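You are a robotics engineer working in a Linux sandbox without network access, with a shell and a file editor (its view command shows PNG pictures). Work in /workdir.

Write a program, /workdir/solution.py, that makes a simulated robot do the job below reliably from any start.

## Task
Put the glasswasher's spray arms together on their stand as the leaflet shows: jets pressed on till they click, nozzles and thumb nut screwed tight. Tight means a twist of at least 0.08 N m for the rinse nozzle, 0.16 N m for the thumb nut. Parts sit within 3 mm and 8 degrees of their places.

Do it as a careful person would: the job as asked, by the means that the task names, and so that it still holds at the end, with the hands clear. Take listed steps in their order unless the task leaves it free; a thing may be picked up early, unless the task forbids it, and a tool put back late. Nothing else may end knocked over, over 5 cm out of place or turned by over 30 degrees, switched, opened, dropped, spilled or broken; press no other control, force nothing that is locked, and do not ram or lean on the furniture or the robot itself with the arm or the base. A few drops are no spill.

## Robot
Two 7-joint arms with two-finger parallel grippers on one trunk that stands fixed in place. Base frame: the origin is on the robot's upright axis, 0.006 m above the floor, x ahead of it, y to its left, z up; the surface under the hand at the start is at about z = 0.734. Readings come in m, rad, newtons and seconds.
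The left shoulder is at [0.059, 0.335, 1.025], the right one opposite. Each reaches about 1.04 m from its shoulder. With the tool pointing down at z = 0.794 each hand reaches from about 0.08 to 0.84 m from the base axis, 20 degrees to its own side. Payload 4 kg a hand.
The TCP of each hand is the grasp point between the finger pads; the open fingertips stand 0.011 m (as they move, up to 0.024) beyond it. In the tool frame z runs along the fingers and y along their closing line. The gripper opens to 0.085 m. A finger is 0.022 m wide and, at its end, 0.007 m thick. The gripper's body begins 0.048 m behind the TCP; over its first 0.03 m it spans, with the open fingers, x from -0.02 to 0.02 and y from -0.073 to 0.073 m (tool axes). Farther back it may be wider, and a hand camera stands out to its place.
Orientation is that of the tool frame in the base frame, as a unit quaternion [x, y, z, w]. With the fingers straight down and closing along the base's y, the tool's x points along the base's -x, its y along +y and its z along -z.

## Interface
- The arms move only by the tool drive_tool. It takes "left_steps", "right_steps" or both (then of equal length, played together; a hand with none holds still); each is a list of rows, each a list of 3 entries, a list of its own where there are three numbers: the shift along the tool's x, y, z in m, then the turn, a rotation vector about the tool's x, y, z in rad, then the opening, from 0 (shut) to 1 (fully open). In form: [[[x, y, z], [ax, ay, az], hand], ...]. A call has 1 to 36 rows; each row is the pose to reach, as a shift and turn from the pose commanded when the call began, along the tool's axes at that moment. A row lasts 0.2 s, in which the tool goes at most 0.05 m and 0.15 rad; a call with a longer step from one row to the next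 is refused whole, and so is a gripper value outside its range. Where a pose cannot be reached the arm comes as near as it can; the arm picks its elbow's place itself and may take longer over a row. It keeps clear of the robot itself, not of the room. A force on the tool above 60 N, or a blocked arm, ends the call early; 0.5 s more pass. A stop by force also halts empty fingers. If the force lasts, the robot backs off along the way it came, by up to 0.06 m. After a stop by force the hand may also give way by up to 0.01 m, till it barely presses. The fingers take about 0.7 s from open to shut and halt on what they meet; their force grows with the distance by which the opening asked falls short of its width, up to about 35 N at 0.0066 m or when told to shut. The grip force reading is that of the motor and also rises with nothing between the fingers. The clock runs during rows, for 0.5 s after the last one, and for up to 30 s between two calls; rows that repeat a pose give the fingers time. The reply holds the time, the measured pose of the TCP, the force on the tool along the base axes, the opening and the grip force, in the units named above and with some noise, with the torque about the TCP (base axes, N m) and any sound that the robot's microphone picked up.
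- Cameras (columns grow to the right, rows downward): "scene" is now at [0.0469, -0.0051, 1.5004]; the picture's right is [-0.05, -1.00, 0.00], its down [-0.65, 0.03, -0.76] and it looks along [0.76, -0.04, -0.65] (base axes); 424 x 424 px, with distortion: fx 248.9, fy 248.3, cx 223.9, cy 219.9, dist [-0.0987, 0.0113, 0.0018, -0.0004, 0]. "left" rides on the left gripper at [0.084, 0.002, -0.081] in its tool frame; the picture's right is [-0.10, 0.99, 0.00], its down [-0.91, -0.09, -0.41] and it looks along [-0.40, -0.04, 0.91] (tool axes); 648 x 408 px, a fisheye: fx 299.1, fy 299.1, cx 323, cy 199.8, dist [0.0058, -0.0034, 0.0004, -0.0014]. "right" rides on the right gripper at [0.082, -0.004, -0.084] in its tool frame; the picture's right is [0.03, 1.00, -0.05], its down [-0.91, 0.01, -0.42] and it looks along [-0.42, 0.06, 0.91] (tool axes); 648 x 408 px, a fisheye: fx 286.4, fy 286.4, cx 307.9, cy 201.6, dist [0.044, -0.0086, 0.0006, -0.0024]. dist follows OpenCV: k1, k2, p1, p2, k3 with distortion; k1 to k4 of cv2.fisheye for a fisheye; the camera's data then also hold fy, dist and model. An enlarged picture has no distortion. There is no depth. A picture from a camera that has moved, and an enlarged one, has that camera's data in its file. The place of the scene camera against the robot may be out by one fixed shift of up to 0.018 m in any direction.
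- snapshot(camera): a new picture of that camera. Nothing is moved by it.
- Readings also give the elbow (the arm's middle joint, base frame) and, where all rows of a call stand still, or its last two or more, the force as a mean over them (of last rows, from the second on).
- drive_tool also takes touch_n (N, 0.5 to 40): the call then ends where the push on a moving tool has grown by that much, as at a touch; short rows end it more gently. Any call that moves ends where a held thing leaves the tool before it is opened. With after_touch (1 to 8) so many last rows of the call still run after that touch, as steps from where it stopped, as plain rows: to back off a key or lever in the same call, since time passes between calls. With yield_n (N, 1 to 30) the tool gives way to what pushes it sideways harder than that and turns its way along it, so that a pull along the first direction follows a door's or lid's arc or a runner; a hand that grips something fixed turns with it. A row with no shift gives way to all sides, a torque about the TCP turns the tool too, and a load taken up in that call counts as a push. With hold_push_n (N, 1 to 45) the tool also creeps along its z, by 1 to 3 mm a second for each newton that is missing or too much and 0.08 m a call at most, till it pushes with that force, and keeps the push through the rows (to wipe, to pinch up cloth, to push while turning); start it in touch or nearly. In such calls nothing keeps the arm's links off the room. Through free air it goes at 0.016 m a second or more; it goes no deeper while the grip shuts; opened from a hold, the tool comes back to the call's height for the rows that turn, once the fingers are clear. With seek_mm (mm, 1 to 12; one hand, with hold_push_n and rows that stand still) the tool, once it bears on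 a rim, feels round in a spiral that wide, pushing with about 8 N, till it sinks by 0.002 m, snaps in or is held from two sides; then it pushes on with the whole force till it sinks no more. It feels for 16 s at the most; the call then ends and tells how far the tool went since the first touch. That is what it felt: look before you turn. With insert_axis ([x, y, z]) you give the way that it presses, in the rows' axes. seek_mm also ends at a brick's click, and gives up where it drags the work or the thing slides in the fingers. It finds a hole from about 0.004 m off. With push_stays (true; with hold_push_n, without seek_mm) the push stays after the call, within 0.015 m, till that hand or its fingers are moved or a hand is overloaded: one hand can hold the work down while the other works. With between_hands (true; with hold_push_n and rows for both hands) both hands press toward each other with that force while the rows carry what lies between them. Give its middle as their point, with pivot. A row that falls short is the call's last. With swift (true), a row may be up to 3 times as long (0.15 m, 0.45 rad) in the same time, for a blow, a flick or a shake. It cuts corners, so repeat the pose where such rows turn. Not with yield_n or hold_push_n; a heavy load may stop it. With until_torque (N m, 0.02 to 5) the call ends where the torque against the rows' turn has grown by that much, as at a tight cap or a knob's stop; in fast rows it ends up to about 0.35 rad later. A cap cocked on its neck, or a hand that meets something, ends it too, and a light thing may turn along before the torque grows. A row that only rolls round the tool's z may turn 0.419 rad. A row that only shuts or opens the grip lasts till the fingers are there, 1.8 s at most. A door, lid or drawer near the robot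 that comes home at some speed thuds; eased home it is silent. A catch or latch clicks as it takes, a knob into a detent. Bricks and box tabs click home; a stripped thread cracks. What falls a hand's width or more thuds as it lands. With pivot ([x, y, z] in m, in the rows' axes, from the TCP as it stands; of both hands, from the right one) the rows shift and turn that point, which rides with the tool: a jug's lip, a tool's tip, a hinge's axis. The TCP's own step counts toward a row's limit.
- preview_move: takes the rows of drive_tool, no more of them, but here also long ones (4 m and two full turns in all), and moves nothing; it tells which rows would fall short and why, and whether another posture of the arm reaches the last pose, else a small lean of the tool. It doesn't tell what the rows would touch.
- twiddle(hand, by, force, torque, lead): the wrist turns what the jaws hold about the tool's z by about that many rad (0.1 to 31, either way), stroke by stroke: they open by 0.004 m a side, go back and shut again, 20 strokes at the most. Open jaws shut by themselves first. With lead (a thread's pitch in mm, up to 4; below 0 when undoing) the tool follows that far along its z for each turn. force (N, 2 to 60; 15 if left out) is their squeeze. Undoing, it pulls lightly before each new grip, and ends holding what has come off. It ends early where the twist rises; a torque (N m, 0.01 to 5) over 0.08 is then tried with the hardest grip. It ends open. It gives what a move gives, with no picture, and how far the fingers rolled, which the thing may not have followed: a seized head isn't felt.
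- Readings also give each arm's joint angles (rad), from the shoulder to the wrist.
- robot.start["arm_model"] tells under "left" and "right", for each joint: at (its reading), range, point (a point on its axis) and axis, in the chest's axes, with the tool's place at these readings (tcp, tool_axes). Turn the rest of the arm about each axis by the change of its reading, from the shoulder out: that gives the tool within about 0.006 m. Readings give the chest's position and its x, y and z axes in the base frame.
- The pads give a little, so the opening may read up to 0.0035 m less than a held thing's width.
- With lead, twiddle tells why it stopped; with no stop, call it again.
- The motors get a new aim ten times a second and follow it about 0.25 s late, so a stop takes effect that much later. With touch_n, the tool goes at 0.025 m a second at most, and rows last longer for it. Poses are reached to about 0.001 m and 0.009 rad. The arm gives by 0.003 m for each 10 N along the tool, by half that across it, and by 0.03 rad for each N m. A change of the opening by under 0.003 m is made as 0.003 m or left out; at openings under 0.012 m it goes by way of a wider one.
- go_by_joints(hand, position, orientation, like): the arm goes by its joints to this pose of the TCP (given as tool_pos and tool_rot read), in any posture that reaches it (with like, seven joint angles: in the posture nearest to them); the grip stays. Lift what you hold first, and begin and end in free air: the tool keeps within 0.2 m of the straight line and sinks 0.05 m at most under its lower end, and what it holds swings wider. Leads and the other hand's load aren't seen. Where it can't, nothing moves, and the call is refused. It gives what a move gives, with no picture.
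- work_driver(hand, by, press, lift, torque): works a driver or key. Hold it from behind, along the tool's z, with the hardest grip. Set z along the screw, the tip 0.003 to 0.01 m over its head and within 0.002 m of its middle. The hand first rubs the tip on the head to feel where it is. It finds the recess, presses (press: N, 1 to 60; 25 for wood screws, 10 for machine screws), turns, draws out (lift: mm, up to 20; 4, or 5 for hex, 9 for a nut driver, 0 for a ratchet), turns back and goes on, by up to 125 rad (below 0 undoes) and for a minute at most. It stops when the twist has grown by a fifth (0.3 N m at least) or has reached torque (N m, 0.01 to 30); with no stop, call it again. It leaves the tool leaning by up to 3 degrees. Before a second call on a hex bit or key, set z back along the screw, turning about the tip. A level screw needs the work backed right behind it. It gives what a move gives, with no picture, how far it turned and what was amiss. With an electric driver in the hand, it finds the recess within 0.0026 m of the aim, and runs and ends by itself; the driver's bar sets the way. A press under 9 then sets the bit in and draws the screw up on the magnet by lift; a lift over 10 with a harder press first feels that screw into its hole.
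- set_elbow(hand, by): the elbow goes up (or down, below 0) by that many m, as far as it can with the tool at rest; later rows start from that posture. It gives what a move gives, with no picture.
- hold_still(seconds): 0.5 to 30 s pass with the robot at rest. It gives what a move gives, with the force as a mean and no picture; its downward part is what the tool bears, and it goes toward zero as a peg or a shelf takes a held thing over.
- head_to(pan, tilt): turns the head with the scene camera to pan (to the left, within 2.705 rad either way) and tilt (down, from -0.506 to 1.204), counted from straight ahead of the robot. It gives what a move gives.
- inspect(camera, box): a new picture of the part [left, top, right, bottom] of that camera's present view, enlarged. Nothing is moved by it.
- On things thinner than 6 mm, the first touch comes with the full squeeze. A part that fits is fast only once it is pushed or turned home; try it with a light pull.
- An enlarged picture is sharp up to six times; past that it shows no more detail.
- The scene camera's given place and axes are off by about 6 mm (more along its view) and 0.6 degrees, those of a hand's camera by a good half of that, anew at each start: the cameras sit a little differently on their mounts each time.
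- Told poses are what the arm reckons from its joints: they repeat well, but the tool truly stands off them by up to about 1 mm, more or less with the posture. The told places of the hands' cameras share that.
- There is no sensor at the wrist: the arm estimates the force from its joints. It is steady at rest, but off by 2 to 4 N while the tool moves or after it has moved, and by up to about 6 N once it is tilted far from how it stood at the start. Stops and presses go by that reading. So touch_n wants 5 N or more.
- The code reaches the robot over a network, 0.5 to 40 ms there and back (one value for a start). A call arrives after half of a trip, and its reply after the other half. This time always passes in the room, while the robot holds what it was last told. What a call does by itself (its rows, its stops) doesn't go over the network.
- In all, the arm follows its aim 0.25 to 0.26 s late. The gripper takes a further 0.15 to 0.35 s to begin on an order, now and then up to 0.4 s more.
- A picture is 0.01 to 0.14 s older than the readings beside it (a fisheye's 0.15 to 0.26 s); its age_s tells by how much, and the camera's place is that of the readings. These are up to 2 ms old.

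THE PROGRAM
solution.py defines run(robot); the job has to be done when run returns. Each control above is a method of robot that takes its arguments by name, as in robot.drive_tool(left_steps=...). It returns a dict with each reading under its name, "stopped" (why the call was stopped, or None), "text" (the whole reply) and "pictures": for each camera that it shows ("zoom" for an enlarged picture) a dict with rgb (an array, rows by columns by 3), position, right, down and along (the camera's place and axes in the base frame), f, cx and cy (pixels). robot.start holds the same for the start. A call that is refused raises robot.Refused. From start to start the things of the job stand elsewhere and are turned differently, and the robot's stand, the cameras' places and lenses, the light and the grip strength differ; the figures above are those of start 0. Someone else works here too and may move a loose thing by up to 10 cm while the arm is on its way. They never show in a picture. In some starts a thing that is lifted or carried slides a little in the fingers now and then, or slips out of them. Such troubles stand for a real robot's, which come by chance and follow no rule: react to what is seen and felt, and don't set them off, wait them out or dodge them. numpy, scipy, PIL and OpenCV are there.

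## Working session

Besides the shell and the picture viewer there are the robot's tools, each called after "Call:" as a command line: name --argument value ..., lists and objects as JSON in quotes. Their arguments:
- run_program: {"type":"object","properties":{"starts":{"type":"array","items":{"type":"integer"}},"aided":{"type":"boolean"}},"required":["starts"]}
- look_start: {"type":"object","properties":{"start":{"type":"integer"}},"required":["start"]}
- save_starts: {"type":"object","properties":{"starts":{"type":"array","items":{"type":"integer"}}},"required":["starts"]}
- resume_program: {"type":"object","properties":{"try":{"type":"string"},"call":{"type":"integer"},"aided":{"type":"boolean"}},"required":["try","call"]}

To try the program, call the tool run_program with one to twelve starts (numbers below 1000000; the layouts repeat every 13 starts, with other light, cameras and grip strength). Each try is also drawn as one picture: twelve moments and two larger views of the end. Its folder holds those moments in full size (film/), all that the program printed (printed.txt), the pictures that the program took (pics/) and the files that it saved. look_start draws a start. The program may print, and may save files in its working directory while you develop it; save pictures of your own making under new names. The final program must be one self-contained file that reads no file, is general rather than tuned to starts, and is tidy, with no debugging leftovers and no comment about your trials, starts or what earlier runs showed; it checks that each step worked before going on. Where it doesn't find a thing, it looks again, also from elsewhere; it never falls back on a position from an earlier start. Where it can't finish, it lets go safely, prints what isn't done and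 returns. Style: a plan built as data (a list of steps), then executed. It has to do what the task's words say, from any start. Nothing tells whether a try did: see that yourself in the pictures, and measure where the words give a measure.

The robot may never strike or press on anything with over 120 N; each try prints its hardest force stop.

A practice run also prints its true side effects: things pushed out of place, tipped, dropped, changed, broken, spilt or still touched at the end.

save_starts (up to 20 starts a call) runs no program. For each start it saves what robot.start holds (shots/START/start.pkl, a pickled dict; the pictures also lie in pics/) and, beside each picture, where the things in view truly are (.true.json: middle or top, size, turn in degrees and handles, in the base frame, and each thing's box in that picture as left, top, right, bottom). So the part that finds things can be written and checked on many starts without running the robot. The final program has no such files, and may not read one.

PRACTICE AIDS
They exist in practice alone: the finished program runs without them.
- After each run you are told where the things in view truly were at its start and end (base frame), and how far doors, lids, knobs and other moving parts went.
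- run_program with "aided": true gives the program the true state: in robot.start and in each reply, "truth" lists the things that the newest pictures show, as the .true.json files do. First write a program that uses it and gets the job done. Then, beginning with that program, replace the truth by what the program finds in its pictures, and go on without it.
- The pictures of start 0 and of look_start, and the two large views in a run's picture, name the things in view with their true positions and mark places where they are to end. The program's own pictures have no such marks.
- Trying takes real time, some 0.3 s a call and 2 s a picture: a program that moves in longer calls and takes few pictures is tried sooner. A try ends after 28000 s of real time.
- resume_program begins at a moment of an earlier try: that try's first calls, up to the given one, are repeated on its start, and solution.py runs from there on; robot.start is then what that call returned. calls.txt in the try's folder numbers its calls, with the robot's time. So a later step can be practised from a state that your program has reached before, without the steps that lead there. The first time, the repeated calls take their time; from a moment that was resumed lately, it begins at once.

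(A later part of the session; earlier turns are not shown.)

```bash
cd /workdir && wc -l src/*.py && cat build.py && cat src/a_base.py src/b_shapes.py src/c_kit.py
```

```text
  112 src/a_base.py
  160 src/b_shapes.py
  112 src/c_kit.py
  213 src/d_vision.py
  194 src/e_arm.py
  182 src/f_bench.py
  287 src/g_moves.py
  361 src/h_job.py
   51 src/i_plan.py
   99 src/z_dev.py
 1771 total
#!/usr/bin/env python3
"""build.py [final] [stop=N] [resume=RUN:STEP] [extra=file]"""
import glob,sys,pickle,base64,zlib
a=dict(x.split('=') if '=' in x else (x,1) for x in sys.argv[1:])
s=''.join(open(f).read() for f in sorted(glob.glob('/workdir/src/[a-y]_*.py')))
if 'final' not in a:
    res=None
    if 'resume' in a:
        run,step=a['resume'].split(':'); d=glob.glob(f'/workdir/runs/{run}*')[0]; D=pickle.load(open(d+'/rec.pkl','rb')); n,st=D['states'][int(step)]; tot=int(open(d+'/calls.txt').read().strip().split('\n')[-1].split()[0])
        res=(int(step),base64.b64encode(zlib.compress(pickle.dumps(st))).decode()); print('resume',d.split('/')[-1],'call',n+tot-(len(D['rec'])-1))
    s+=open('/workdir/src/z_dev.py').read()+f"_STOP={a.get('stop')}\n_RESUME={res!r}\n"
    if 'extra' in a: s+=open(a['extra']).read()
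open('/workdir/solution.py','w').write(s); compile(s,'solution.py','exec'); print(len(s.split('\n')),'lines')
"""Puts a glasswasher's spray arms together on their stand."""
import copy
import itertools
import math
from collections import namedtuple

import cv2
import numpy as np
from scipy.optimize import least_squares
from scipy.spatial.transform import Rotation

MM = 0.001
X, Y, Z = np.eye(3)


class Trouble(Exception):
    """A step did not work out; it may be tried again after a new look."""


# ---------------------------------------------------------------- geometry

def unit(v):
    return v / np.linalg.norm(v, axis=-1, keepdims=True)


def norm(v):
    return np.linalg.norm(v, axis=-1)


def turn(vector):
    return cv2.Rodrigues(np.asarray(vector, float))[0]


def turn_vector(R):
    return Rotation.from_matrix(R).as_rotvec()


def heading(angle):
    return np.array([math.cos(angle), math.sin(angle), 0.0])


def bearing(v):
    return math.atan2(v[1], v[0])


def wrap(angle, period=2 * math.pi):
    return (angle + period / 2) % period - period / 2


class Pose:
    """A rigid placement: axes R (as columns) at the point p."""

    def __init__(self, p=(0, 0, 0), R=None):
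        self.p = np.array(p, float)
        self.R = np.eye(3) if R is None else np.array(R, float)

    def __matmul__(self, other):
        if isinstance(other, Pose):
            return Pose(self.R @ other.p + self.p, self.R @ other.R)
        return np.asarray(other) @ self.R.T + self.p

    def __add__(self, shift):
        return Pose(self.p + shift, self.R)

    @property
    def inverse(self):
        return Pose(-self.R.T @ self.p, self.R.T)

    @property
    def yaw(self):
        return bearing(self.R[:, 0])

    def toward(self, other, share):
        return Pose(self.p + share * (other.p - self.p), turn(share * turn_vector(other.R @ self.R.T)) @ self.R)

    def turned(self, vector, about=None):
        """The pose after a turn in base axes about a point (its own if none is given)."""
        about = self.p if about is None else about
        R = turn(vector)
        return Pose(about + R @ (self.p - about), R @ self.R)


def upright(p, yaw=0.0):
    return Pose(p, turn(yaw * Z))


def tool_axes(yaw, lean=0.0):
    """Tool pointing down, its camera side heading along yaw, the fingers leaning to that side."""
    c, s = math.cos(yaw), math.sin(yaw)
    return np.array([[c, s, 0], [s, -c, 0], [0, 0, -1.0]]) @ turn(lean * Y)


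def inside(outline, point):
    """How far a point lies within a level outline; negative outside it."""
    return cv2.pointPolygonTest(np.float32(outline[:, :2]), (float(point[0]), float(point[1])), True)


def convex(points):
    return points[cv2.convexHull(np.float32(points[:, :2]), returnPoints=False)[:, 0]]


def cheapest(options):
    """The option (cost, ...) of least finite cost, or None."""
    return min((option for option in options if math.isfinite(option[0])), key=lambda option: option[0], default=None)


def grid(half, step):
    """Level offsets that cover a square."""
    ticks = np.arange(-round(half / step), round(half / step) + 1) * step
    return np.array([(x, y, 0.0) for x in ticks for y in ticks])


# ---------------------------------------------------------------- shapes

PLANES = 14


class Shape:
    """What a thing looks like and what room it takes, in its own frame.

    edges: point, tangent and the normals of the two faces that meet there
    posts: foot, head and radius of round walls, whose outline depends on the view
    hulls: convex solids as planes (normal, offset)
    skin:  points on the surface with their normals
    """

    def __init__(self, edges=(), posts=(), hulls=(), skin=()):
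        self.edges = np.reshape(edges, (-1, 4, 3))
        self.posts = list(posts)
        self.hulls = np.reshape(hulls, (-1, PLANES, 4))
        self.skin = np.reshape(skin, (-1, 2, 3))

    def __add__(self, other):
        return Shape(np.vstack([self.edges, other.edges]), self.posts + other.posts,
                     np.vstack([self.hulls, other.hulls]), np.vstack([self.skin, other.skin]))

    def at(self, pose, scale=1.0):
        edges, skin = self.edges @ pose.R.T, self.skin @ pose.R.T
        edges[:, 0] = edges[:, 0] * scale + pose.p
        skin[:, 0] = skin[:, 0] * scale + pose.p
        normals = self.hulls[..., :3] @ pose.R.T
        offsets = self.hulls[..., 3] * scale + normals @ pose.p
        posts = [(pose @ (a * scale), pose @ (b * scale), r * scale) for a, b, r in self.posts]
        return Shape(edges, posts, np.dstack([normals, offsets]), skin)

    def near(self, point, radius):
        """The shape with only those edges that lie near a point."""
        return Shape(self.edges[norm(self.edges[:, 0] - point) < radius],
                     [post for post in self.posts if norm(post[1] - point) < radius], self.hulls)

    def crossings(self, points, ways, margin=0.0):
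        """Where lines from the points along their ways enter and leave each hull."""
        normals, offsets = self.hulls[..., :3], self.hulls[..., 3:]
        rate = normals @ ways.T + 1e-12
        share = (offsets + margin - normals @ points.T) / rate
        return np.where(rate < 0, share, -np.inf).max(axis=1), np.where(rate > 0, share, np.inf).min(axis=1)

    def hides(self, points, eye):
        """Which points cannot be seen from the eye because a hull is in the way."""
        enter, leave = self.crossings(points, eye - points)
        return (enter.clip(min=0) < leave.clip(max=1)).any(axis=0)

    def rise(self, points, up, margin):
        """How far the shape has to go up to pass over the points."""
        enter, leave = self.crossings(points, -up[None], margin)
        return float(leave[enter < leave].max(initial=0.0))

    def distance(self, points):
        """A lower bound of the distance to the nearest of the points."""
        if not len(points):
            return math.inf
        return (self.hulls[..., :3] @ points.T - self.hulls[..., 3:]).max(axis=1).min()

    def outline(self, eye):
        """Points and tangents of the edges that show from the eye."""
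        sight = unit(eye - self.edges[:, 0])
        facing = np.einsum('nkj,nj->nk', self.edges[:, 2:], sight).max(axis=1) > 0.06
        lines = [self.edges[facing, :2]]
        for foot, head, radius in self.posts:
            axis = unit(head - foot)
            out = eye - foot - axis * ((eye - foot) @ axis)
            if norm(out) < 1.5 * radius:
                continue
            cosine = radius / norm(out)
            shown = norm(head - foot) * norm(out) / norm(eye - foot)
            count = int(np.clip(shown / (1.5 * MM), 1, 14))
            middles = foot + np.outer((np.arange(count) + 0.5) / count, head - foot)
            for side in (-1, 1):
                way = cosine * unit(out) + side * math.sqrt(1 - cosine ** 2) * np.cross(axis, unit(out))
                lines.append(np.stack([middles + radius * way, np.tile(axis, (count, 1))], axis=1))
        lines = np.vstack(lines)
        lines = lines[~self.hides(lines[:, 0], eye)]
        return lines[:, 0], lines[:, 1]

    def face(self, eye):
        """Points of the skin that show well from the eye."""
        points, normals = self.skin[:, 0], self.skin[:, 1]
        points = points[(unit(eye - points) * normals).sum(axis=1) > 0.6]
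        return points[~self.hides(points, eye)]


def rows(*columns):
    return np.stack(np.broadcast_arrays(*columns), axis=1)


def hull(corners, low, high, shrink=0.0):
    """Planes of an upright prism over a convex, counter-clockwise outline."""
    normals = unit(np.cross(np.roll(corners, -1, axis=0) - corners, Z))
    planes = np.c_[normals, (normals * corners).sum(axis=1)].tolist() + [[0, 0, -1, -low]]
    planes += [[0, 0, 1, high]] * (PLANES - len(planes))
    return np.array(planes, float) - [0, 0, 0, shrink]


def spokes(count):
    return np.array([heading(a) for a in np.arange(count) * 2 * math.pi / count])


def rim_edges(points, out, low, high, bevel):
    """The edges round an upright wall whose upper rim is bevelled."""
    along, slope = np.cross(Z, out), unit(out + Z)
    edges = [rows(points + low * Z, along, out, -Z)]
    if bevel:
        edges.append(rows(points + (high - bevel) * Z, along, out, slope))
        out_at_top = slope
    else:
        out_at_top = out
    edges.append(rows(points - bevel * out + high * Z, along, out_at_top, Z))
    return np.vstack(edges)


def ring(radius, height, facing=1, x=0.0):
    """A circle drawn on a level face. Lengths here and in post and bar are in mm."""
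    out = spokes(int(np.clip(4 * radius, 16, 40)))
    return Shape(rows(radius * out + [x, 0, height], np.cross(Z, out), facing * Z, facing * Z))


def post(radius, low, high, bevel=0.0, bore=0.0, x=0.0):
    out = spokes(int(np.clip(4 * radius, 20, 44)))
    middle, few = x * X, spokes(12)
    face = (radius - bevel + bore) / 2 * few + middle
    skin = [rows(face + high * Z, Z), rows(face + low * Z, -Z)]
    for z in np.linspace(low + 1, high - 1, int((high - low) / 7) + 2):
        skin.append(rows(radius * few + middle + z * Z, few))
    shape = Shape(rim_edges(radius * out + middle, out, low, high, bevel),
                  [(middle + low * Z, middle + (high - bevel) * Z, radius)],
                  hull(radius * few + middle, low, high - bevel, 0.1), np.vstack(skin))
    return shape + ring(bore, high, 1, x) + ring(bore, low, -1, x) if bore else shape


def bar(outline, low, high, bevel=0.0, step=5.0):
    corners = np.array([(x, y, 0.0) for x, y in outline])
    points, out = [], []
    for a, b in zip(corners, np.roll(corners, -1, axis=0)):
        count = max(4, int(norm(b - a) / step))
        points += [a + (b - a) * (i + 0.5) / count for i in range(count)]
        out += [unit(np.cross(b - a, Z))] * count
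    points, out = np.array(points), np.array(out)
    skin = [rows(points - 4 * out + high * Z, Z), rows(points - 4 * out + low * Z, -Z),
            rows(points + (high - 2) * Z, out), rows(points + (low + 2) * Z, out)]
    return Shape(rim_edges(points, out, low, high, bevel), [], hull(corners, low, high - bevel, 0.1),
                 np.vstack(skin)[::2])


def rectangle(half_x, half_y):
    return [(half_x, -half_y), (half_x, half_y), (-half_x, half_y), (-half_x, -half_y)]


def block(xs, ys, zs):
    corners = np.array([(xs[1], ys[0], 0.0), (xs[1], ys[1], 0), (xs[0], ys[1], 0), (xs[0], ys[0], 0)])
    return Shape(hulls=hull(corners, *zs), skin=rows(list(itertools.product(xs, ys, zs)), Z))


# ---------------------------------------------------------------- the kit and the hand

BORE, SPINDLE_TIP = 7.3, 136
PEGS, PEG_FOOT, PEG_TIP = (120, 65, -65, -120), 18, 27
STUDS, STUD_FOOT, STUD_TIP = (95, -95), 14, 22
BAR_GRIPS = {'wash arm': ((44, 92), 27, 4), 'rinse arm': ((44, 62), 13, 3)}

Hold = namedtuple('Hold', 'pose width')


class Kind:
    """A sort of part: a round core and, for the arms and the stand, a body that gives it a direction."""

    def __init__(self, name, colour, count, radius, height, core, body, size):
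        self.name, self.colour, self.count, self.round = name, colour, count, body is None
        self.radius, self.height = radius * size, height * size
        self.core = core.at(Pose(), size)
        self.shape = self.core if self.round else (core + body).at(Pose(), size)


def pin(foot, tip, x=0.0):
    return post(3.8, foot, tip, 0.8, x=x)


def make_kit(size):
    """The kinds of part by name. Their proportions are in mm; size is the length of one such mm."""
    blade = [(132.4, -12), (139.8, -5.7), (139.8, 5.7), (132.4, 12), (0, 15)]
    wash = bar(blade + [(-x, -y) for x, y in blade], 1, 16.8)
    rinse = bar(rectangle(116.8, 6.2), 0.5, 12.6)
    spindle = post(21, 12, 20, 1) + post(7, 20, 124, 1.2) + post(4, 124, SPINDLE_TIP, 1)
    spout = ring(4.9, 16) + ring(3.1, 21) + ring(1, 21) + Shape(hulls=post(3.4, 16, 20.5).hulls)
    kinds = [
        ('stand', None, 1, 7, SPINDLE_TIP, spindle, bar(rectangle(75, 60), 0, 12, 0.8)),
        ('wash arm', 'blue', 1, 25, 24, post(25, 0, 24, 0.6, BORE),
         sum((pin(PEG_FOOT, PEG_TIP, x) for x in PEGS), wash)),
        ('rinse arm', 'steel', 1, 18, 20, post(18, 0, 20, 0.6, BORE),
         sum((pin(STUD_FOOT, STUD_TIP, x) for x in STUDS), rinse)),
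        ('bush', 'white', 2, 16, 14, post(16, 0, 14, 0.6, BORE), None),
        ('sleeve', 'black', 1, 12.5, 30, post(12.5, 0, 30, 0.6, BORE), None),
        ('nut', 'black', 1, 17, 20, post(16.9, 0, 20, 0.9) + ring(4.3, 0, -1), None),
        ('jet', 'yellow', 4, 9, 18, post(9, 0, 18, 1) + ring(2, 18) + ring(4, 0, -1), None),
        ('nozzle', 'brass', 2, 10.4, 21, post(10.3, 0, 16, 0.9) + spout + ring(4, 0, -1), None),
    ]
    return {kind[0]: Kind(*kind, size) for kind in kinds}


FULL_GAP, PAD_HALF, FINGER_LINK = 85 * MM, 11 * MM, 57.2 * MM


def fingertip(gap):
    """How far the fingertips stand beyond the TCP at an opening."""
    return 24.3 * MM - FINGER_LINK + math.sqrt(FINGER_LINK ** 2 - (gap / 2 - 5 * MM) ** 2)


def finger_shape(gap):
    half, tip = gap / 2 / MM, fingertip(gap) / MM
    shape = block((-20, 20), (-63 - half / 4, 63 + half / 4), (-95, -48))
    for side in (-1, 1):
        for width, inner, outer, zs in ((11, half, half + 7.5, (tip - 20, tip)),
                                        (13.5, half, half + 16, (tip - 38, tip - 18)),
                                        (19.5, min(half, 14), half + 32, (-48, tip - 38))):
            shape += block((-width, width), sorted((side * inner, side * outer)), zs)
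    return shape.at(Pose(), MM)


def wrist_shape(camera):
    x, y, z = camera / MM
    blocks = [((-30, 30), (-40, 40), (-105, -88)), ((-38, 38), (-38, 38), (-150, -105)),
              ((-55, -28), (-25, 25), (-124, -89)), ((38, x + 20), (y - 25, y + 25), (-125, z + 2)),
              ((-46, 82), (-46, 46), (-175, -147)), ((-46, 46), (-50, 50), (-350, -175))]
    return sum((block(*b) for b in blocks), Shape()).at(Pose(), MM)


def grip_pose(width, lean, lowest=3 * MM):
    """The tool round an upright axis through the origin, its lowest corner at the given height."""
    axes = tool_axes(0, lean)
    tip = np.array([8 * MM * math.sin(lean), 0, lowest + PAD_HALF * abs(math.sin(lean))])
    return Pose(tip - fingertip(width) * axes[:, 2], axes)


class Thing:
    """A part or the stand. It lies loose, or rides on a parent: another thing or an arm."""

    def __init__(self, kind, pose):
        self.kind, self.local, self.parent, self.seat = kind, pose, None, None
        self.came_from, self.fast = pose, False

    @property
    def pose(self):
        return self.parent.pose @ self.local if self.parent else self.local

    @pose.setter
    def pose(self, pose):
        self.local = self.parent.pose.inverse @ pose if self.parent else pose

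    @property
    def points(self):
        return self.pose @ self.kind.shape.skin[:, 0]

    @property
    def middle(self):
        return self.pose @ (self.kind.height / 2 * Z)

    def attach(self, parent, pose=None):
        pose = pose or self.pose
        self.parent = parent
        self.pose = pose

    def rides_on(self, other):
        return self is other or (isinstance(self.parent, Thing) and self.parent.rides_on(other))
```

```bash
cd /workdir && cat src/d_vision.py src/e_arm.py
```

```text
# ---------------------------------------------------------------- seeing

class Lens:
    """Maps points in a camera's axes (right, down, along) to pixels."""

    def __init__(self, picture):
        self.model, self.dist = picture.get('model'), picture.get('dist')
        self.focus = np.array([picture['f'], picture.get('fy', picture['f'])])
        self.centre = np.array([picture['cx'], picture['cy']])
        self.size = np.array(picture['rgb'].shape[1::-1])

    def pixels(self, points):
        flat = points[..., :2] / np.maximum(points[..., 2:], 0.25 * norm(points[..., :2])[..., None] + 1e-9)
        k, r = self.dist, norm(flat)[..., None] + 1e-12
        if self.model == 'fisheye':
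            t = np.arctan(r)
            flat = flat / r * t * (1 + t ** 2 * (k[0] + t ** 2 * (k[1] + t ** 2 * (k[2] + t ** 2 * k[3]))))
        elif k is not None:
            skew = np.array([k[3], k[2]])
            r2 = np.minimum(r, 1.6) ** 2
            flat = flat * (1 + r2 * (k[0] + r2 * (k[1] + r2 * k[4])) + 2 * (flat @ skew)[..., None]) + r2 * skew
        return flat * self.focus + self.centre


def camera_pose(picture):
    axes = np.column_stack([picture['right'], picture['down'], picture['along']])
    return Pose(picture['position'], Rotation.from_matrix(axes).as_matrix())


def sample(image, pixels):
    """Values of an image at an array (rows, columns, 2) of pixel places."""
    return cv2.remap(image, pixels.astype(np.float32), None, cv2.INTER_LINEAR, borderMode=cv2.BORDER_CONSTANT)


def ramp(value, low, high):
    return np.clip((value - low) / (high - low), 0, 1)


class View:
    """A picture with the pose it was taken from; the blind is what hides things in it."""

    def __init__(self, picture, pose, blind=None):
        self.lens, self.pose, self.blind = Lens(picture), pose, blind or Shape()
        self.rgb = cv2.GaussianBlur(np.asarray(picture['rgb'], np.float32), (0, 0), 0.8)
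        tone = 16 * np.sqrt(self.rgb + 8)
        self.dx = cv2.Sobel(tone, cv2.CV_32F, 1, 0, scale=0.125)
        self.dy = cv2.Sobel(tone, cv2.CV_32F, 0, 1, scale=0.125)
        self.grain = max(0.5, float(np.median(np.sqrt((self.dx ** 2 + self.dy ** 2).sum(axis=2)))))
        self.maps = {}

    def behind(self, shape):
        """The same picture with one more shape known to be in the way."""
        view = copy.copy(self)
        view.blind = self.blind + Shape(hulls=shape.hulls)
        return view

    def pixels(self, points):
        return self.lens.pixels((points - self.pose.p) @ self.pose.R)

    def pixels_per_metre(self, point):
        across = unit(np.cross(point - self.pose.p, self.pose.R[:, 1]))
        return float(norm(self.pixels(point + MM * across) - self.pixels(point))) / MM

    def shows(self, points):
        local = (points - self.pose.p) @ self.pose.R
        pixels = self.lens.pixels(local)
        framed = ((pixels > 3) & (pixels < self.lens.size - 4)).all(axis=1) & (local[:, 2] > 0.53 * norm(local))
        return framed & ~self.blind.hides(points, self.pose.p)

    def trace(self, shape, pose):
        """The shape's edges in the picture: points, pixels, pixel normals, pixel motion per metre."""
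        points, tangents = shape.outline(pose.inverse @ self.pose.p)
        points, tangents = pose @ points, tangents @ pose.R.T
        shown = self.shows(points)
        points, tangents = points[shown], tangents[shown]
        pixels, motion = self.motion(points)
        along = unit(np.einsum('nij,nj->ni', motion, tangents) + 1e-9)
        return points, pixels, along[:, ::-1] * [1, -1], motion

    def face(self, shape, pose):
        points = pose @ shape.face(pose.inverse @ self.pose.p)
        return points[self.shows(points)]

    def motion(self, points):
        pixels = self.pixels(points)
        return pixels, np.stack([self.pixels(points + 1e-5 * axis) - pixels for axis in (X, Y, Z)], axis=2) / 1e-5

    def edge_field(self, blur):
        """Edge direction as a doubled-angle vector, of length one where the edge is clear."""
        blur = max(1, round(blur))
        if blur not in self.maps:
            xx, yy, xy = ((a * b).sum(axis=2) for a, b in ((self.dx, self.dx), (self.dy, self.dy), (self.dx, self.dy)))
            field = np.dstack([xx - yy, 2 * xy]) / (xx + yy + (3 * self.grain) ** 2)[..., None]
            self.maps[blur] = cv2.GaussianBlur(field, (0, 0), blur) * math.hypot(1, blur / 2)
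        return self.maps[blur]

    def nearest_edges(self, pixels, normals, spread):
        """For each pixel, the offset along its normal of the likeliest edge, and how likely it is."""
        reach = int(2.5 * spread) + 4
        steps = np.arange(-reach, reach + 1.0)
        tangents = normals[:, ::-1] * [1, -1]
        line = pixels[:, None] + steps[:, None] * normals[:, None]
        dx, dy = (sum(sample(d, line + t * tangents[:, None]) for t in (-1.5, 0, 1.5)) / 3 for d in (self.dx, self.dy))
        across = norm(dx * normals[:, None, :1] + dy * normals[:, None, 1:])
        aligned = across ** 2 / ((dx ** 2 + dy ** 2).sum(axis=2) + 1e-9)
        before, here, after = across[:, 2:-4], across[:, 3:-3], across[:, 4:-2]
        peak = (here >= before) & (here > after)
        offset = steps[3:-3] + peak * (before - after) / np.minimum(2 * (before - 2 * here + after), -1e-6)
        sharp = (here - np.minimum(across[:, :-6], across[:, 6:])).clip(min=0) ** 2
        clear = peak * sharp / (sharp + (2 * self.grain) ** 2) * aligned[:, 3:-3] ** 6
        likely = clear * np.exp(-0.5 * (offset / spread) ** 2)
        best = (np.arange(len(pixels)), (likely * here ** 0.15).argmax(axis=1))
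        return offset[best], likely[best]

    def colour(self, name):
        """How well each pixel goes with a colour, from 0 to 1."""
        if name not in self.maps:
            r, g, b = np.moveaxis(np.log(self.rgb + 6), 2, 0)
            grey = ramp(np.maximum(abs(r - g), abs(g - b)), 0.45, 0.28)
            light = g - np.median(g)
            self.maps[name] = {
                'green': lambda: ramp(g - r, 0.15, 0.3) * ramp(g - b, -0.05, 0.05),
                'blue': lambda: ramp(b - r, 0.25, 0.45) * ramp(b - g, 0.08, 0.2),
                'yellow': lambda: ramp(r - b, 0.3, 0.55) * ramp(r - g, 0.4, 0.25) * ramp(r - g, -0.3, -0.15),
                'brass': lambda: ramp(r - b, 0.15, 0.45) * ramp(r - g, -0.15, 0.0),
                'white': lambda: grey * ramp(light, -0.6, -0.2),
                'steel': lambda: grey * ramp(light, -1.2, -0.7),
                'black': lambda: grey * ramp(g, math.log(130), math.log(90)),
            }[name]().astype(np.float32)
        return self.maps[name]


def match(views, shape, pose, colour=None):
    """The share of the shape's edges that the pictures bear out, less if its face has not the colour."""
    edges, paint = [], []
    for view in views:
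        points, pixels, normals, _ = view.trace(shape, pose)
        if len(points):
            spread = max(0.9, 0.35 * MM * view.pixels_per_metre(points.mean(axis=0)))
            edges.extend(view.nearest_edges(pixels, normals, spread)[1])
        points = view.face(shape, pose) if colour else []
        if len(points):
            paint.extend(sample(view.colour(colour), view.pixels(points)[None])[0])
    return float(sum(edges) / max(len(edges), 24) * (0.2 + 0.8 * np.mean(paint) if paint else 1))


def fit(views, shape, pose, slack, spreads=(1.2, 0.6, 0.3)):
    """Pulls a pose on to the pictures' edges.

    slack: how far it is expected to be out along and about its own axes.
    spreads: how far off, in mm, edges are looked for in each round.
    """
    slack = np.maximum(np.asarray(slack, float), 1e-7)
    start, change = pose, np.zeros(6)
    for spread in np.repeat(spreads, 3):
        weight, pull = np.diag(slack ** -2), -change / slack ** 2
        for view in views:
            points, pixels, normals, motion = view.trace(shape, pose)
            if len(points) < 8:
                continue
            density = view.pixels_per_metre(points.mean(axis=0))
            offset, likely = view.nearest_edges(pixels, normals, max(0.9, spread * MM * density))
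            rate = np.einsum('ni,nij->nj', normals, motion)
            rate = np.c_[rate @ start.R, np.cross(points - pose.p, rate) @ start.R]
            trust = likely * min(1, 60 / len(points)) / max(0.5, 0.6 * spread * MM * density) ** 2
            weight += rate.T @ (rate * trust[:, None])
            pull += rate.T @ (offset * trust)
        change += np.linalg.solve(weight, pull)
        pose = start @ Pose(change[:3], turn(change[3:]))
    return pose


def sweep(view, shape, pose, shifts, step, colour=None):
    """Rough scores of a shape at many shifts of one pose."""
    points, pixels, normals, motion = view.trace(shape, pose)
    if len(points) < 8:
        return np.zeros(len(shifts))
    some = np.unique(np.linspace(0, len(points) - 1, 90).astype(int))
    pixels, normals, motion = pixels[some], normals[some], motion[some]
    field = view.edge_field(0.5 * step * view.pixels_per_metre(points.mean(axis=0)))
    found = sample(field, pixels + (motion @ shifts.T).transpose(2, 0, 1))
    wanted = np.c_[normals[:, 0] ** 2 - normals[:, 1] ** 2, 2 * normals[:, 0] * normals[:, 1]]
    scores = found.reshape(len(shifts), -1) @ wanted.ravel() / max(len(some), 30)
    if colour:
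        pixels, motion = view.motion(view.face(shape, pose))
        if len(pixels):
            scores *= 0.2 + 0.8 * sample(view.colour(colour), pixels + (motion @ shifts.T).transpose(2, 0, 1)).mean(axis=1)
    return scores


def search(views, shape, poses, shifts, step, slack, colour=None, keep=4, apart=0.0):
    """The best fits among all shifts of the poses, begun that far apart, as (score, pose), best first."""
    rough = []
    for pose in poses:
        scores = sum(sweep(view, shape, pose, shifts, step, colour) for view in views)
        for _ in range(3 if len(poses) > keep else keep):
            best = scores.argmax()
            rough.append((scores[best], pose + shifts[best]))
            scores[norm(shifts - shifts[best]) < max(apart, 2.5 * step)] = -1
    probe = shape.edges[::max(1, len(shape.edges) // 7), 0]
    starts = []
    for _, pose in sorted(rough, key=lambda entry: -entry[0]):
        if all(norm(pose @ probe - other @ probe).max() > max(apart, 2.4 * step) for other in starts):
            starts.append(pose)
        if len(starts) == keep:
            break
    found = []
    for pose in starts:
        pose = fit(views, shape, pose, slack, (0.8 * step / MM, 0.6, 0.3))
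        found.append((match(views, shape, pose, colour), pose))
    return sorted(found, key=lambda entry: -entry[0])


# ---------------------------------------------------------------- the arms

WRIST_TO_TCP, REACH, ELBOW_IN = 0.309, 0.722, 0.15


class Link:
    """Calls the robot and keeps its newest readings."""

    def __init__(self, robot):
        self.robot, self.readings, self.clicks = robot, robot.start, 0

    def call(self, control, **arguments):
        try:
            reply = getattr(self.robot, control)(**arguments)
        except self.robot.Refused as refusal:
            raise Trouble(f'{control} was refused: {refusal}') from refusal
        if 't' in reply:
            self.readings = reply
        self.clicks += any(sound in str(reply.get('heard')) for sound in ('snap', 'click'))
        return reply


class Arm:
    """One arm with its gripper and its camera."""

    def __init__(self, link, side):
        self.link, self.side = link, side
        start = link.robot.start
        model, chest = start['arm_model'][side], Pose(start['chest position'], np.transpose(start['chest axes']))
        self.rest, self.limits = np.array(model['at']), np.array(model['range'])
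        self.joint_points, self.joint_axes = chest @ model['point'], unit(np.array(model['axis'])) @ chest.R.T
        self.rest_pose = chest @ Pose(model['tcp'], np.transpose(model['tool_axes']))
        self.shoulder = np.r_[self.joint_points[0, :2], self.joint_points[1, 2]]
        picture = start['pictures'].get(side) or link.call('snapshot', camera=side)['pictures'][side]
        self.lens, self.mount = Lens(picture), self.pose.inverse @ camera_pose(picture)
        self.wrist = wrist_shape(self.mount.p)
        self.mount_error, self.calibrated, self.aim = Pose(), False, self.pose
        self.opening, self.held, self.held_width, self.parked = FULL_GAP, None, 0.0, False

    def reading(self, name):
        return np.array(self.link.readings[f'{self.side}_{name}'])

    @property
    def pose(self):
        return Pose(self.reading('tool_pos'), Rotation.from_quat(self.reading('tool_rot')).as_matrix())

    @property
    def gap(self):
        return float(self.reading('finger_gap'))

    @property
    def empty(self):
        return not self.held or self.gap < 0.4 * self.held_width

    @property
    def camera(self):
        return self.mount @ self.mount_error

    def body(self, gap=None):
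        """The hand with what it holds, in the tool's frame."""
        shape = finger_shape(self.gap if gap is None else gap) + self.wrist
        return shape + self.held.kind.shape.at(self.held.local) if self.held else shape

    def bearing(self, point):
        return bearing(point - self.shoulder)

    def twist(self, pose):
        """How far the camera is turned from the side of the hand that faces away from the shoulder."""
        return wrap(math.atan2(pose.R[0, 1], -pose.R[1, 1]) - self.bearing(pose.p))

    def stretch(self, pose):
        return float(norm(pose @ (-WRIST_TO_TCP * Z) - self.shoulder))

    def within_reach(self, pose):
        """The pose, drawn level toward the shoulder if the arm is too short for it."""
        wrist = pose @ (-WRIST_TO_TCP * Z) - self.shoulder
        excess = norm(wrist[:2]) - math.sqrt((REACH + 4 * MM) ** 2 - wrist[2] ** 2)
        return pose + -max(excess, 0) * heading(bearing(wrist))

    def forward(self, angles):
        moved, points, axes = Pose(), [], []
        for point, axis, change in zip(self.joint_points, self.joint_axes, angles - self.rest):
            points.append(moved @ point)
            axes.append(moved.R @ axis)
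            moved = moved.turned(axes[-1] * change, points[-1])
        return moved @ self.rest_pose, np.array(points), np.array(axes)

    def posture(self, pose):
        """Joint angles for a pose with the elbow up and a little inward, or None."""
        sense = self.joint_axes[0, 2]
        angles = np.array([sense * self.bearing(pose @ (-WRIST_TO_TCP * Z)), 0.7, ELBOW_IN, 1.0, 0, 1.2,
                           sense * self.twist(pose)])
        free = [0, 1, 3, 4, 5, 6]
        for _ in range(50):
            now, points, axes = self.forward(angles)
            miss = np.r_[pose.p - now.p, turn_vector(pose.R @ now.R.T)]
            if abs(miss).max() < 3e-4:
                return angles
            rates = np.vstack([np.cross(axes, now.p - points).T, axes.T])[:, free]
            change = rates.T @ np.linalg.solve(rates @ rates.T + 1e-4 * np.eye(6), miss)
            angles[free] += change * min(1, 0.3 / abs(change).max())
            angles = np.clip(angles, self.limits[:, 0] + 0.08, self.limits[:, 1] - 0.08)
        return None

    def line(self, start, goal, step=25 * MM, angle=0.1):
        """Poses from start (left out) to goal; the hand turns the way that does not wind up the wrist."""
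        spin = self.twist(goal) - self.twist(start) + wrap(self.bearing(goal.p) - self.bearing(start.p))
        if abs(wrap(spin)) < 0.5:
            spin = wrap(spin)
        tilt = turn_vector(turn(-spin * Z) @ goal.R @ start.R.T)
        count = math.ceil(max(1, norm(goal.p - start.p) / step, (abs(spin) + norm(tilt)) / angle))
        return [Pose(start.p + t * (goal.p - start.p), turn(t * spin * Z) @ turn(t * tilt) @ start.R)
                for t in np.arange(1, count + 1) / count]

    def drive(self, poses, **stops):
        """Goes through the poses, one a row; returns why it was stopped, or None."""
        for first in range(0, len(poses), 36):
            batch = poses[first:first + 36]
            steps = [self.aim.inverse @ pose for pose in batch]
            steps = [[step.p.tolist(), turn_vector(step.R).tolist(), self.opening / FULL_GAP] for step in steps]
            stopped = self.link.call('drive_tool', **{f'{self.side}_steps': steps}, **stops)['stopped']
            self.aim = self.pose if stopped else batch[-1]
            if self.held and self.empty:
                raise Trouble(f'the {self.held.kind.name} is no longer between the fingers')
            if stopped:
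                return stopped
        return None

    def follow(self, poses):
        """Goes through free air and comes to rest."""
        stopped = self.drive(poses + poses[-1:])
        if stopped:
            raise Trouble(f'the {self.side} arm was stopped: {stopped}')
        self.aim = self.aim.toward(self.pose, 0.3 if norm(self.pose.p - self.aim.p) < 2 * MM else 1)

    def glide(self, goal, step=25 * MM, angle=0.1):
        self.follow(self.line(self.aim, goal, step, angle))

    def lift(self, height, step=15 * MM):
        self.follow([self.within_reach(pose) for pose in self.line(self.aim, self.aim + height * Z, step)])

    def feel(self, goal, force=7, step=1.5 * MM):
        """Goes slowly toward a pose; tells whether a touch ended the move."""
        return bool(self.drive(self.line(self.aim, goal, step), touch_n=force))

    def jump(self, goal):
        """Goes to a pose by the joints, which also sets the elbow right; tells whether it did."""
        angles = self.posture(goal)
        if angles is None:
            return False
        try:
            self.link.call('go_by_joints', hand=self.side, position=goal.p.tolist(),
                           orientation=Rotation.from_matrix(goal.R).as_quat().tolist(), like=angles.tolist())
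        except Trouble:
            return False
        self.aim = self.pose if self.link.readings['stopped'] else goal
        return True

    def open(self, gap):
        gap = float(np.clip(gap, 0, FULL_GAP))
        if gap != self.opening or self.gap < gap - 3 * MM:
            self.opening = gap
            self.drive([self.aim] * 2)

    def shut_on(self, width):
        self.open(0)
        if not 0.94 * width - 3.5 * MM < self.gap < width + 2.5 * MM:
            raise Trouble(f'the fingers shut to {self.gap / MM:.0f} mm on something {width / MM:.0f} mm wide')

    def twiddle(self, angle, torque, pitch):
        """Turns what stands between the fingers clockwise; returns how far, and whether the torque was met."""
        start = self.aim
        reply = self.link.call('twiddle', hand=self.side, by=angle, force=15, torque=torque, lead=pitch)
        self.aim, self.opening = self.pose, self.gap
        if 'nothing' in str(reply['stopped']):
            raise Trouble('the fingers shut on nothing')
        wound = wrap(start.yaw - self.aim.yaw - 2) + 2
        self.follow([self.aim.turned(back * Z) for back in np.linspace(0, wound, int(abs(wound) / 0.14) + 2)])
        return float(reply['fingers rolled']), 'torque' in str(reply['stopped'])

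    def look(self, points=None):
        """An enlarged picture of the points, or the camera's whole view."""
        if points is None:
            picture = self.link.call('snapshot', camera=self.side)['pictures'][self.side]
        else:
            pixels = np.clip(self.lens.pixels((self.pose @ self.camera).inverse @ points), 0, self.lens.size)
            low, high = pixels.min(axis=0), pixels.max(axis=0)
            half = int(np.clip((high - low).max() / 2 + 14, 54, self.lens.size.min() / 2))
            u, v = np.clip((low + high) / 2, half, self.lens.size - half).astype(int).tolist()
            box = [u - half, v - half, u + half, v + half]
            picture = self.link.call('inspect', camera=self.side, box=box)['pictures']['zoom']
        return View(picture, camera_pose(picture) @ self.mount_error, finger_shape(self.gap).at(self.pose))
```

```bash
cd /workdir && cat src/f_bench.py
```

```text
# ---------------------------------------------------------------- what is known of the bench

TABLE_GUESS, TRAY_FLOOR, TRAY_RIM = 0.74, 4 * MM, 15 * MM
TILE, FINE = 42 * MM, 1.5 * MM
NO_SHIFT = np.zeros((1, 3))
SEEN, STAND_SEEN, ARM_SEEN = 0.3, 0.33, 0.22


def tray_outlines(views, height, centre, half):
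    """Corners of the green patches of a tray's size on a level plane, the most tray-like first."""
    step = 3 * MM
    points = np.r_[centre[:2], height] + grid(half, step)
    side = math.isqrt(len(points))
    green = np.zeros((side, side), np.float32)
    for view in views:
        green = np.maximum(green, sample(view.colour('green'), view.pixels(points).reshape(side, side, 2)))
    mask = cv2.morphologyEx(np.uint8(green > 0.5), cv2.MORPH_OPEN, np.ones((3, 3)))
    mask = cv2.morphologyEx(mask, cv2.MORPH_CLOSE, np.ones((15, 15)))
    outlines = []
    for contour in cv2.findContours(mask, cv2.RETR_EXTERNAL, cv2.CHAIN_APPROX_NONE)[0]:
        if 0.02 < cv2.contourArea(contour) * step ** 2 < 0.2:
            corners = cv2.boxPoints(cv2.minAreaRect(contour))[:, ::-1] * step + points[0, :2]
            outlines.append(np.c_[corners, [height] * 4])
    return sorted(outlines, key=lambda outline: norm(outline.mean(axis=0)[:2] - centre[:2]))


class Bench:
    """The table, the trays, the stand and the parts, as far as they have been seen."""

    def __init__(self):
        self.table, self.size, self.measured = TABLE_GUESS, MM, False
        self.kit = make_kit(self.size)
        self.trays, self.loose, self.fitted = [], [], {}
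        self.stand_began = None

    @property
    def stand(self):
        return self.fitted['stand']

    @property
    def things(self):
        return self.loose + list(self.fitted.values())

    @property
    def overhead(self):
        """A height of the TCP at which the hand passes over all the work."""
        return self.table + 0.22

    def floor(self, point):
        """The point of the table or of a tray under a point."""
        in_tray = any(inside(tray, point) > 0 for tray in self.trays)
        return np.r_[point[:2], self.table + TRAY_FLOOR * in_tray]

    def obstacles(self, *left_out):
        """Points on everything that a hand could meet."""
        points = [thing.points for thing in self.things if thing not in left_out]
        for tray in self.trays:
            inner = tray + 5 * MM * unit(tray.mean(axis=0) - tray)
            for a, b in zip(inner, np.roll(inner, 1, axis=0)):
                points.append(np.linspace(a, b, 45) * [1, 1, 0] + (self.table + TRAY_RIM) * Z)
        return np.vstack(points + [np.empty((0, 3))])

    def assembly(self, *left_out):
        """The stand with what is on it, in the base frame."""
        return sum((thing.kind.shape.at(thing.pose) for thing in self.fitted.values() if thing not in left_out), Shape())

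    def point(self, seat, height):
        """A point on the axis of a seat."""
        return self.fitted[seat.on].pose @ (np.array([seat.x, 0, height]) * self.size)

    def missing(self):
        names = [thing.kind.name for thing in self.things]
        return [kind for kind in self.kit.values() if kind.colour and names.count(kind.name) < kind.count]

    def candidates(self, views, core, shape, colour, centre, half, keep):
        """Fits of an upright thing anywhere in a square of the bench, best first."""
        poses = [Pose(self.floor(centre + shift)) for shift in grid(half, TILE)]
        slack = [2 * MM, 2 * MM, 0.5 * MM if self.measured else 6 * MM, 0, 0]
        found = search(views, core, poses, grid(TILE / 2, FINE), FINE, slack + [0], colour, keep, 10 * MM)
        if shape is not core:
            yaws = np.arange(0, math.pi, 0.025)
            found = [search(views, shape, [upright(pose.p, yaw) for yaw in yaws], NO_SHIFT, 2 * FINE,
                            slack + [0.03], colour, 2)[0] for _, pose in found]
        return sorted(found, key=lambda entry: -entry[0])

    def take_stock(self, view, centre, half):
        """Looks for the missing parts in a picture."""
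        view = view.behind(self.assembly())
        found = [(score, Thing(kind, pose)) for kind in self.missing()
                 for score, pose in self.candidates([view], kind.core, kind.shape, kind.colour, centre, half, kind.count + 3)]
        for score, thing in sorted(found, key=lambda entry: -entry[0]):
            taken = any(other.kind.shape.distance(other.pose.inverse @ thing.middle[None]) < 5 * MM for other in self.things)
            if score > SEEN and not taken and thing.kind in self.missing():
                self.loose.append(thing)

    def check_loose(self, part, view):
        """Makes sure from close by that a loose part lies where it was seen."""
        kind = part.kind
        slack = [2 * MM, 2 * MM, 0.4 * MM, 0, 0, 0 if kind.round else 0.03]
        score, pose = search([view], kind.shape, [part.pose], grid(6 * MM, MM), MM, slack, kind.colour, 2)[0]
        if score < SEEN:
            self.loose.remove(part)
            raise Trouble(f'the {kind.name} is not where it was seen')
        part.pose = pose

    def check_held(self, part, view):
        """Finds how a part lies in the fingers."""
        kind, pose = part.kind, part.pose
        shifts = grid(6 * MM, MM)[:, [0, 2, 1]] @ pose.R.T
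        poses = [pose.turned(pitch * pose.R[:, 1], part.middle) for pitch in (0, -0.12, 0.12)]
        yaw = 0 if kind.round else 0.05
        kept = fit([view], kind.shape, pose, [MM, 0.5 * MM, 0.3 * MM, 0.003, 0.01, yaw])
        kept_score = match([view], kind.shape, kept)
        score, slid = search([view], kind.shape, poses, shifts, MM, [3 * MM, 0.5 * MM, 3 * MM, 0.01, 0.1, yaw])[0]
        if max(score, kept_score) < SEEN:
            raise Trouble(f'the {kind.name} cannot be made out in the fingers')
        part.pose = slid if score > kept_score + 0.04 else kept

    def stack(self):
        """The round things on the spindle, in the stand's frame."""
        return sum((thing.kind.core.at(Pose(thing.local.p)) for thing in self.fitted.values()
                    if thing.parent and thing.parent is self.stand), Shape())

    def find_stand(self, views, centre, half):
        """Looks for the stand in a square of the bench; tells whether it is there."""
        kind, stack = self.kit['stand'], self.stack()
        score, pose = self.candidates(views, kind.core + stack, kind.shape + stack, None, centre, half, 5)[0]
        if score > STAND_SEEN:
            stand = self.fitted.setdefault('stand', Thing(kind, pose))
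            stand.pose = upright(pose.p, stand.pose.yaw + wrap(pose.yaw - stand.pose.yaw, math.pi))
            self.stand_began = self.stand_began or pose
        return score > STAND_SEEN

    def track(self, views):
        """Brings the poses of the stand and of the arms on it up to date."""
        stand = self.stand
        shape = stand.kind.shape + self.stack()
        on_axis = [thing for thing in self.fitted.values() if thing is stand or (thing.parent is stand and thing.kind.round)]
        past_arms = [view.behind(self.assembly(*on_axis)) for view in views]
        poses = [upright(self.floor(stand.pose.p), stand.pose.yaw + yaw) for yaw in np.linspace(-0.2, 0.2, 11)]
        score, pose = search(past_arms, shape, poses, grid(8 * MM, 2 * MM), 2 * MM, [3 * MM, 3 * MM, 0.2 * MM, 0, 0, 0.03], keep=2)[0]
        if score > STAND_SEEN:
            stand.pose = pose
        elif not self.find_stand(views, stand.pose.p, 0.13):
            raise Trouble('the stand is not where it was seen')
        for arm in self.fitted.values():
            if arm.parent is stand and not arm.kind.round:
                self.track_arm(arm, views)

    def track_arm(self, arm, views):
        riders = [thing for thing in self.fitted.values() if thing.parent is arm]
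        shape = sum((thing.kind.shape.at(thing.local) for thing in riders), arm.kind.shape)
        shape.skin = arm.kind.shape.skin
        views = [view.behind(self.assembly(arm, *riders)) for view in views]
        foot, middle = self.stand.pose @ (arm.seat.z * self.size * Z), arm.kind.height / 2 * Z
        for swing in (0.15, math.pi / 2):
            poses = [upright(foot + middle, arm.pose.yaw + yaw) @ Pose(R=turn(tilt * Y)) @ Pose(-middle)
                     for yaw in np.arange(-swing, swing, 0.025) for tilt in (-0.06, 0, 0.06)]
            slack = [0.5 * MM, 0.5 * MM, 0.5 * MM, 0.02, 0.04, 0.03]
            score, pose = search(views, shape, poses, NO_SHIFT, 2 * FINE, slack, arm.kind.colour, 3)[0]
            if score > ARM_SEEN:
                arm.pose = pose
                return
        raise Trouble(f'the {arm.kind.name} cannot be made out on the stand')

    def sight(self, thing, point, views):
        """The place of a point of a fitted thing, from the edges next to it."""
        views = [view.behind(self.assembly(thing)) for view in views]
        local = thing.pose.inverse @ point
        return fit(views, thing.kind.shape.near(local, 28 * MM), thing.pose, [MM, MM, MM, 0, 0, 0], (0.7, 0.3)) @ local

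    def heights_on(self, seat, views):
        """How far over its seat a part is seen on the seat's axis: a list, empty if it is not there."""
        kind, parent = self.kit[seat.kind], self.fitted[seat.on]
        riders = [thing for thing in self.fitted.values() if thing.rides_on(self.fitted.get(seat.name))]
        views = [view.behind(self.assembly(*riders)) for view in views]
        home = Pose(self.point(seat, seat.z), parent.pose.R)
        poses = [home @ Pose(height * Z) for height in np.arange(0, (seat.tip - seat.z + 1) * self.size, 2 * MM)]
        score, pose = search(views, kind.core, poses, grid(MM, MM), MM, [0.4 * MM, 0.4 * MM, 2 * MM, 0.02, 0.02, 0], kind.colour, 3)[0]
        return [(home.inverse @ pose.p)[2]] if score > SEEN else []
```

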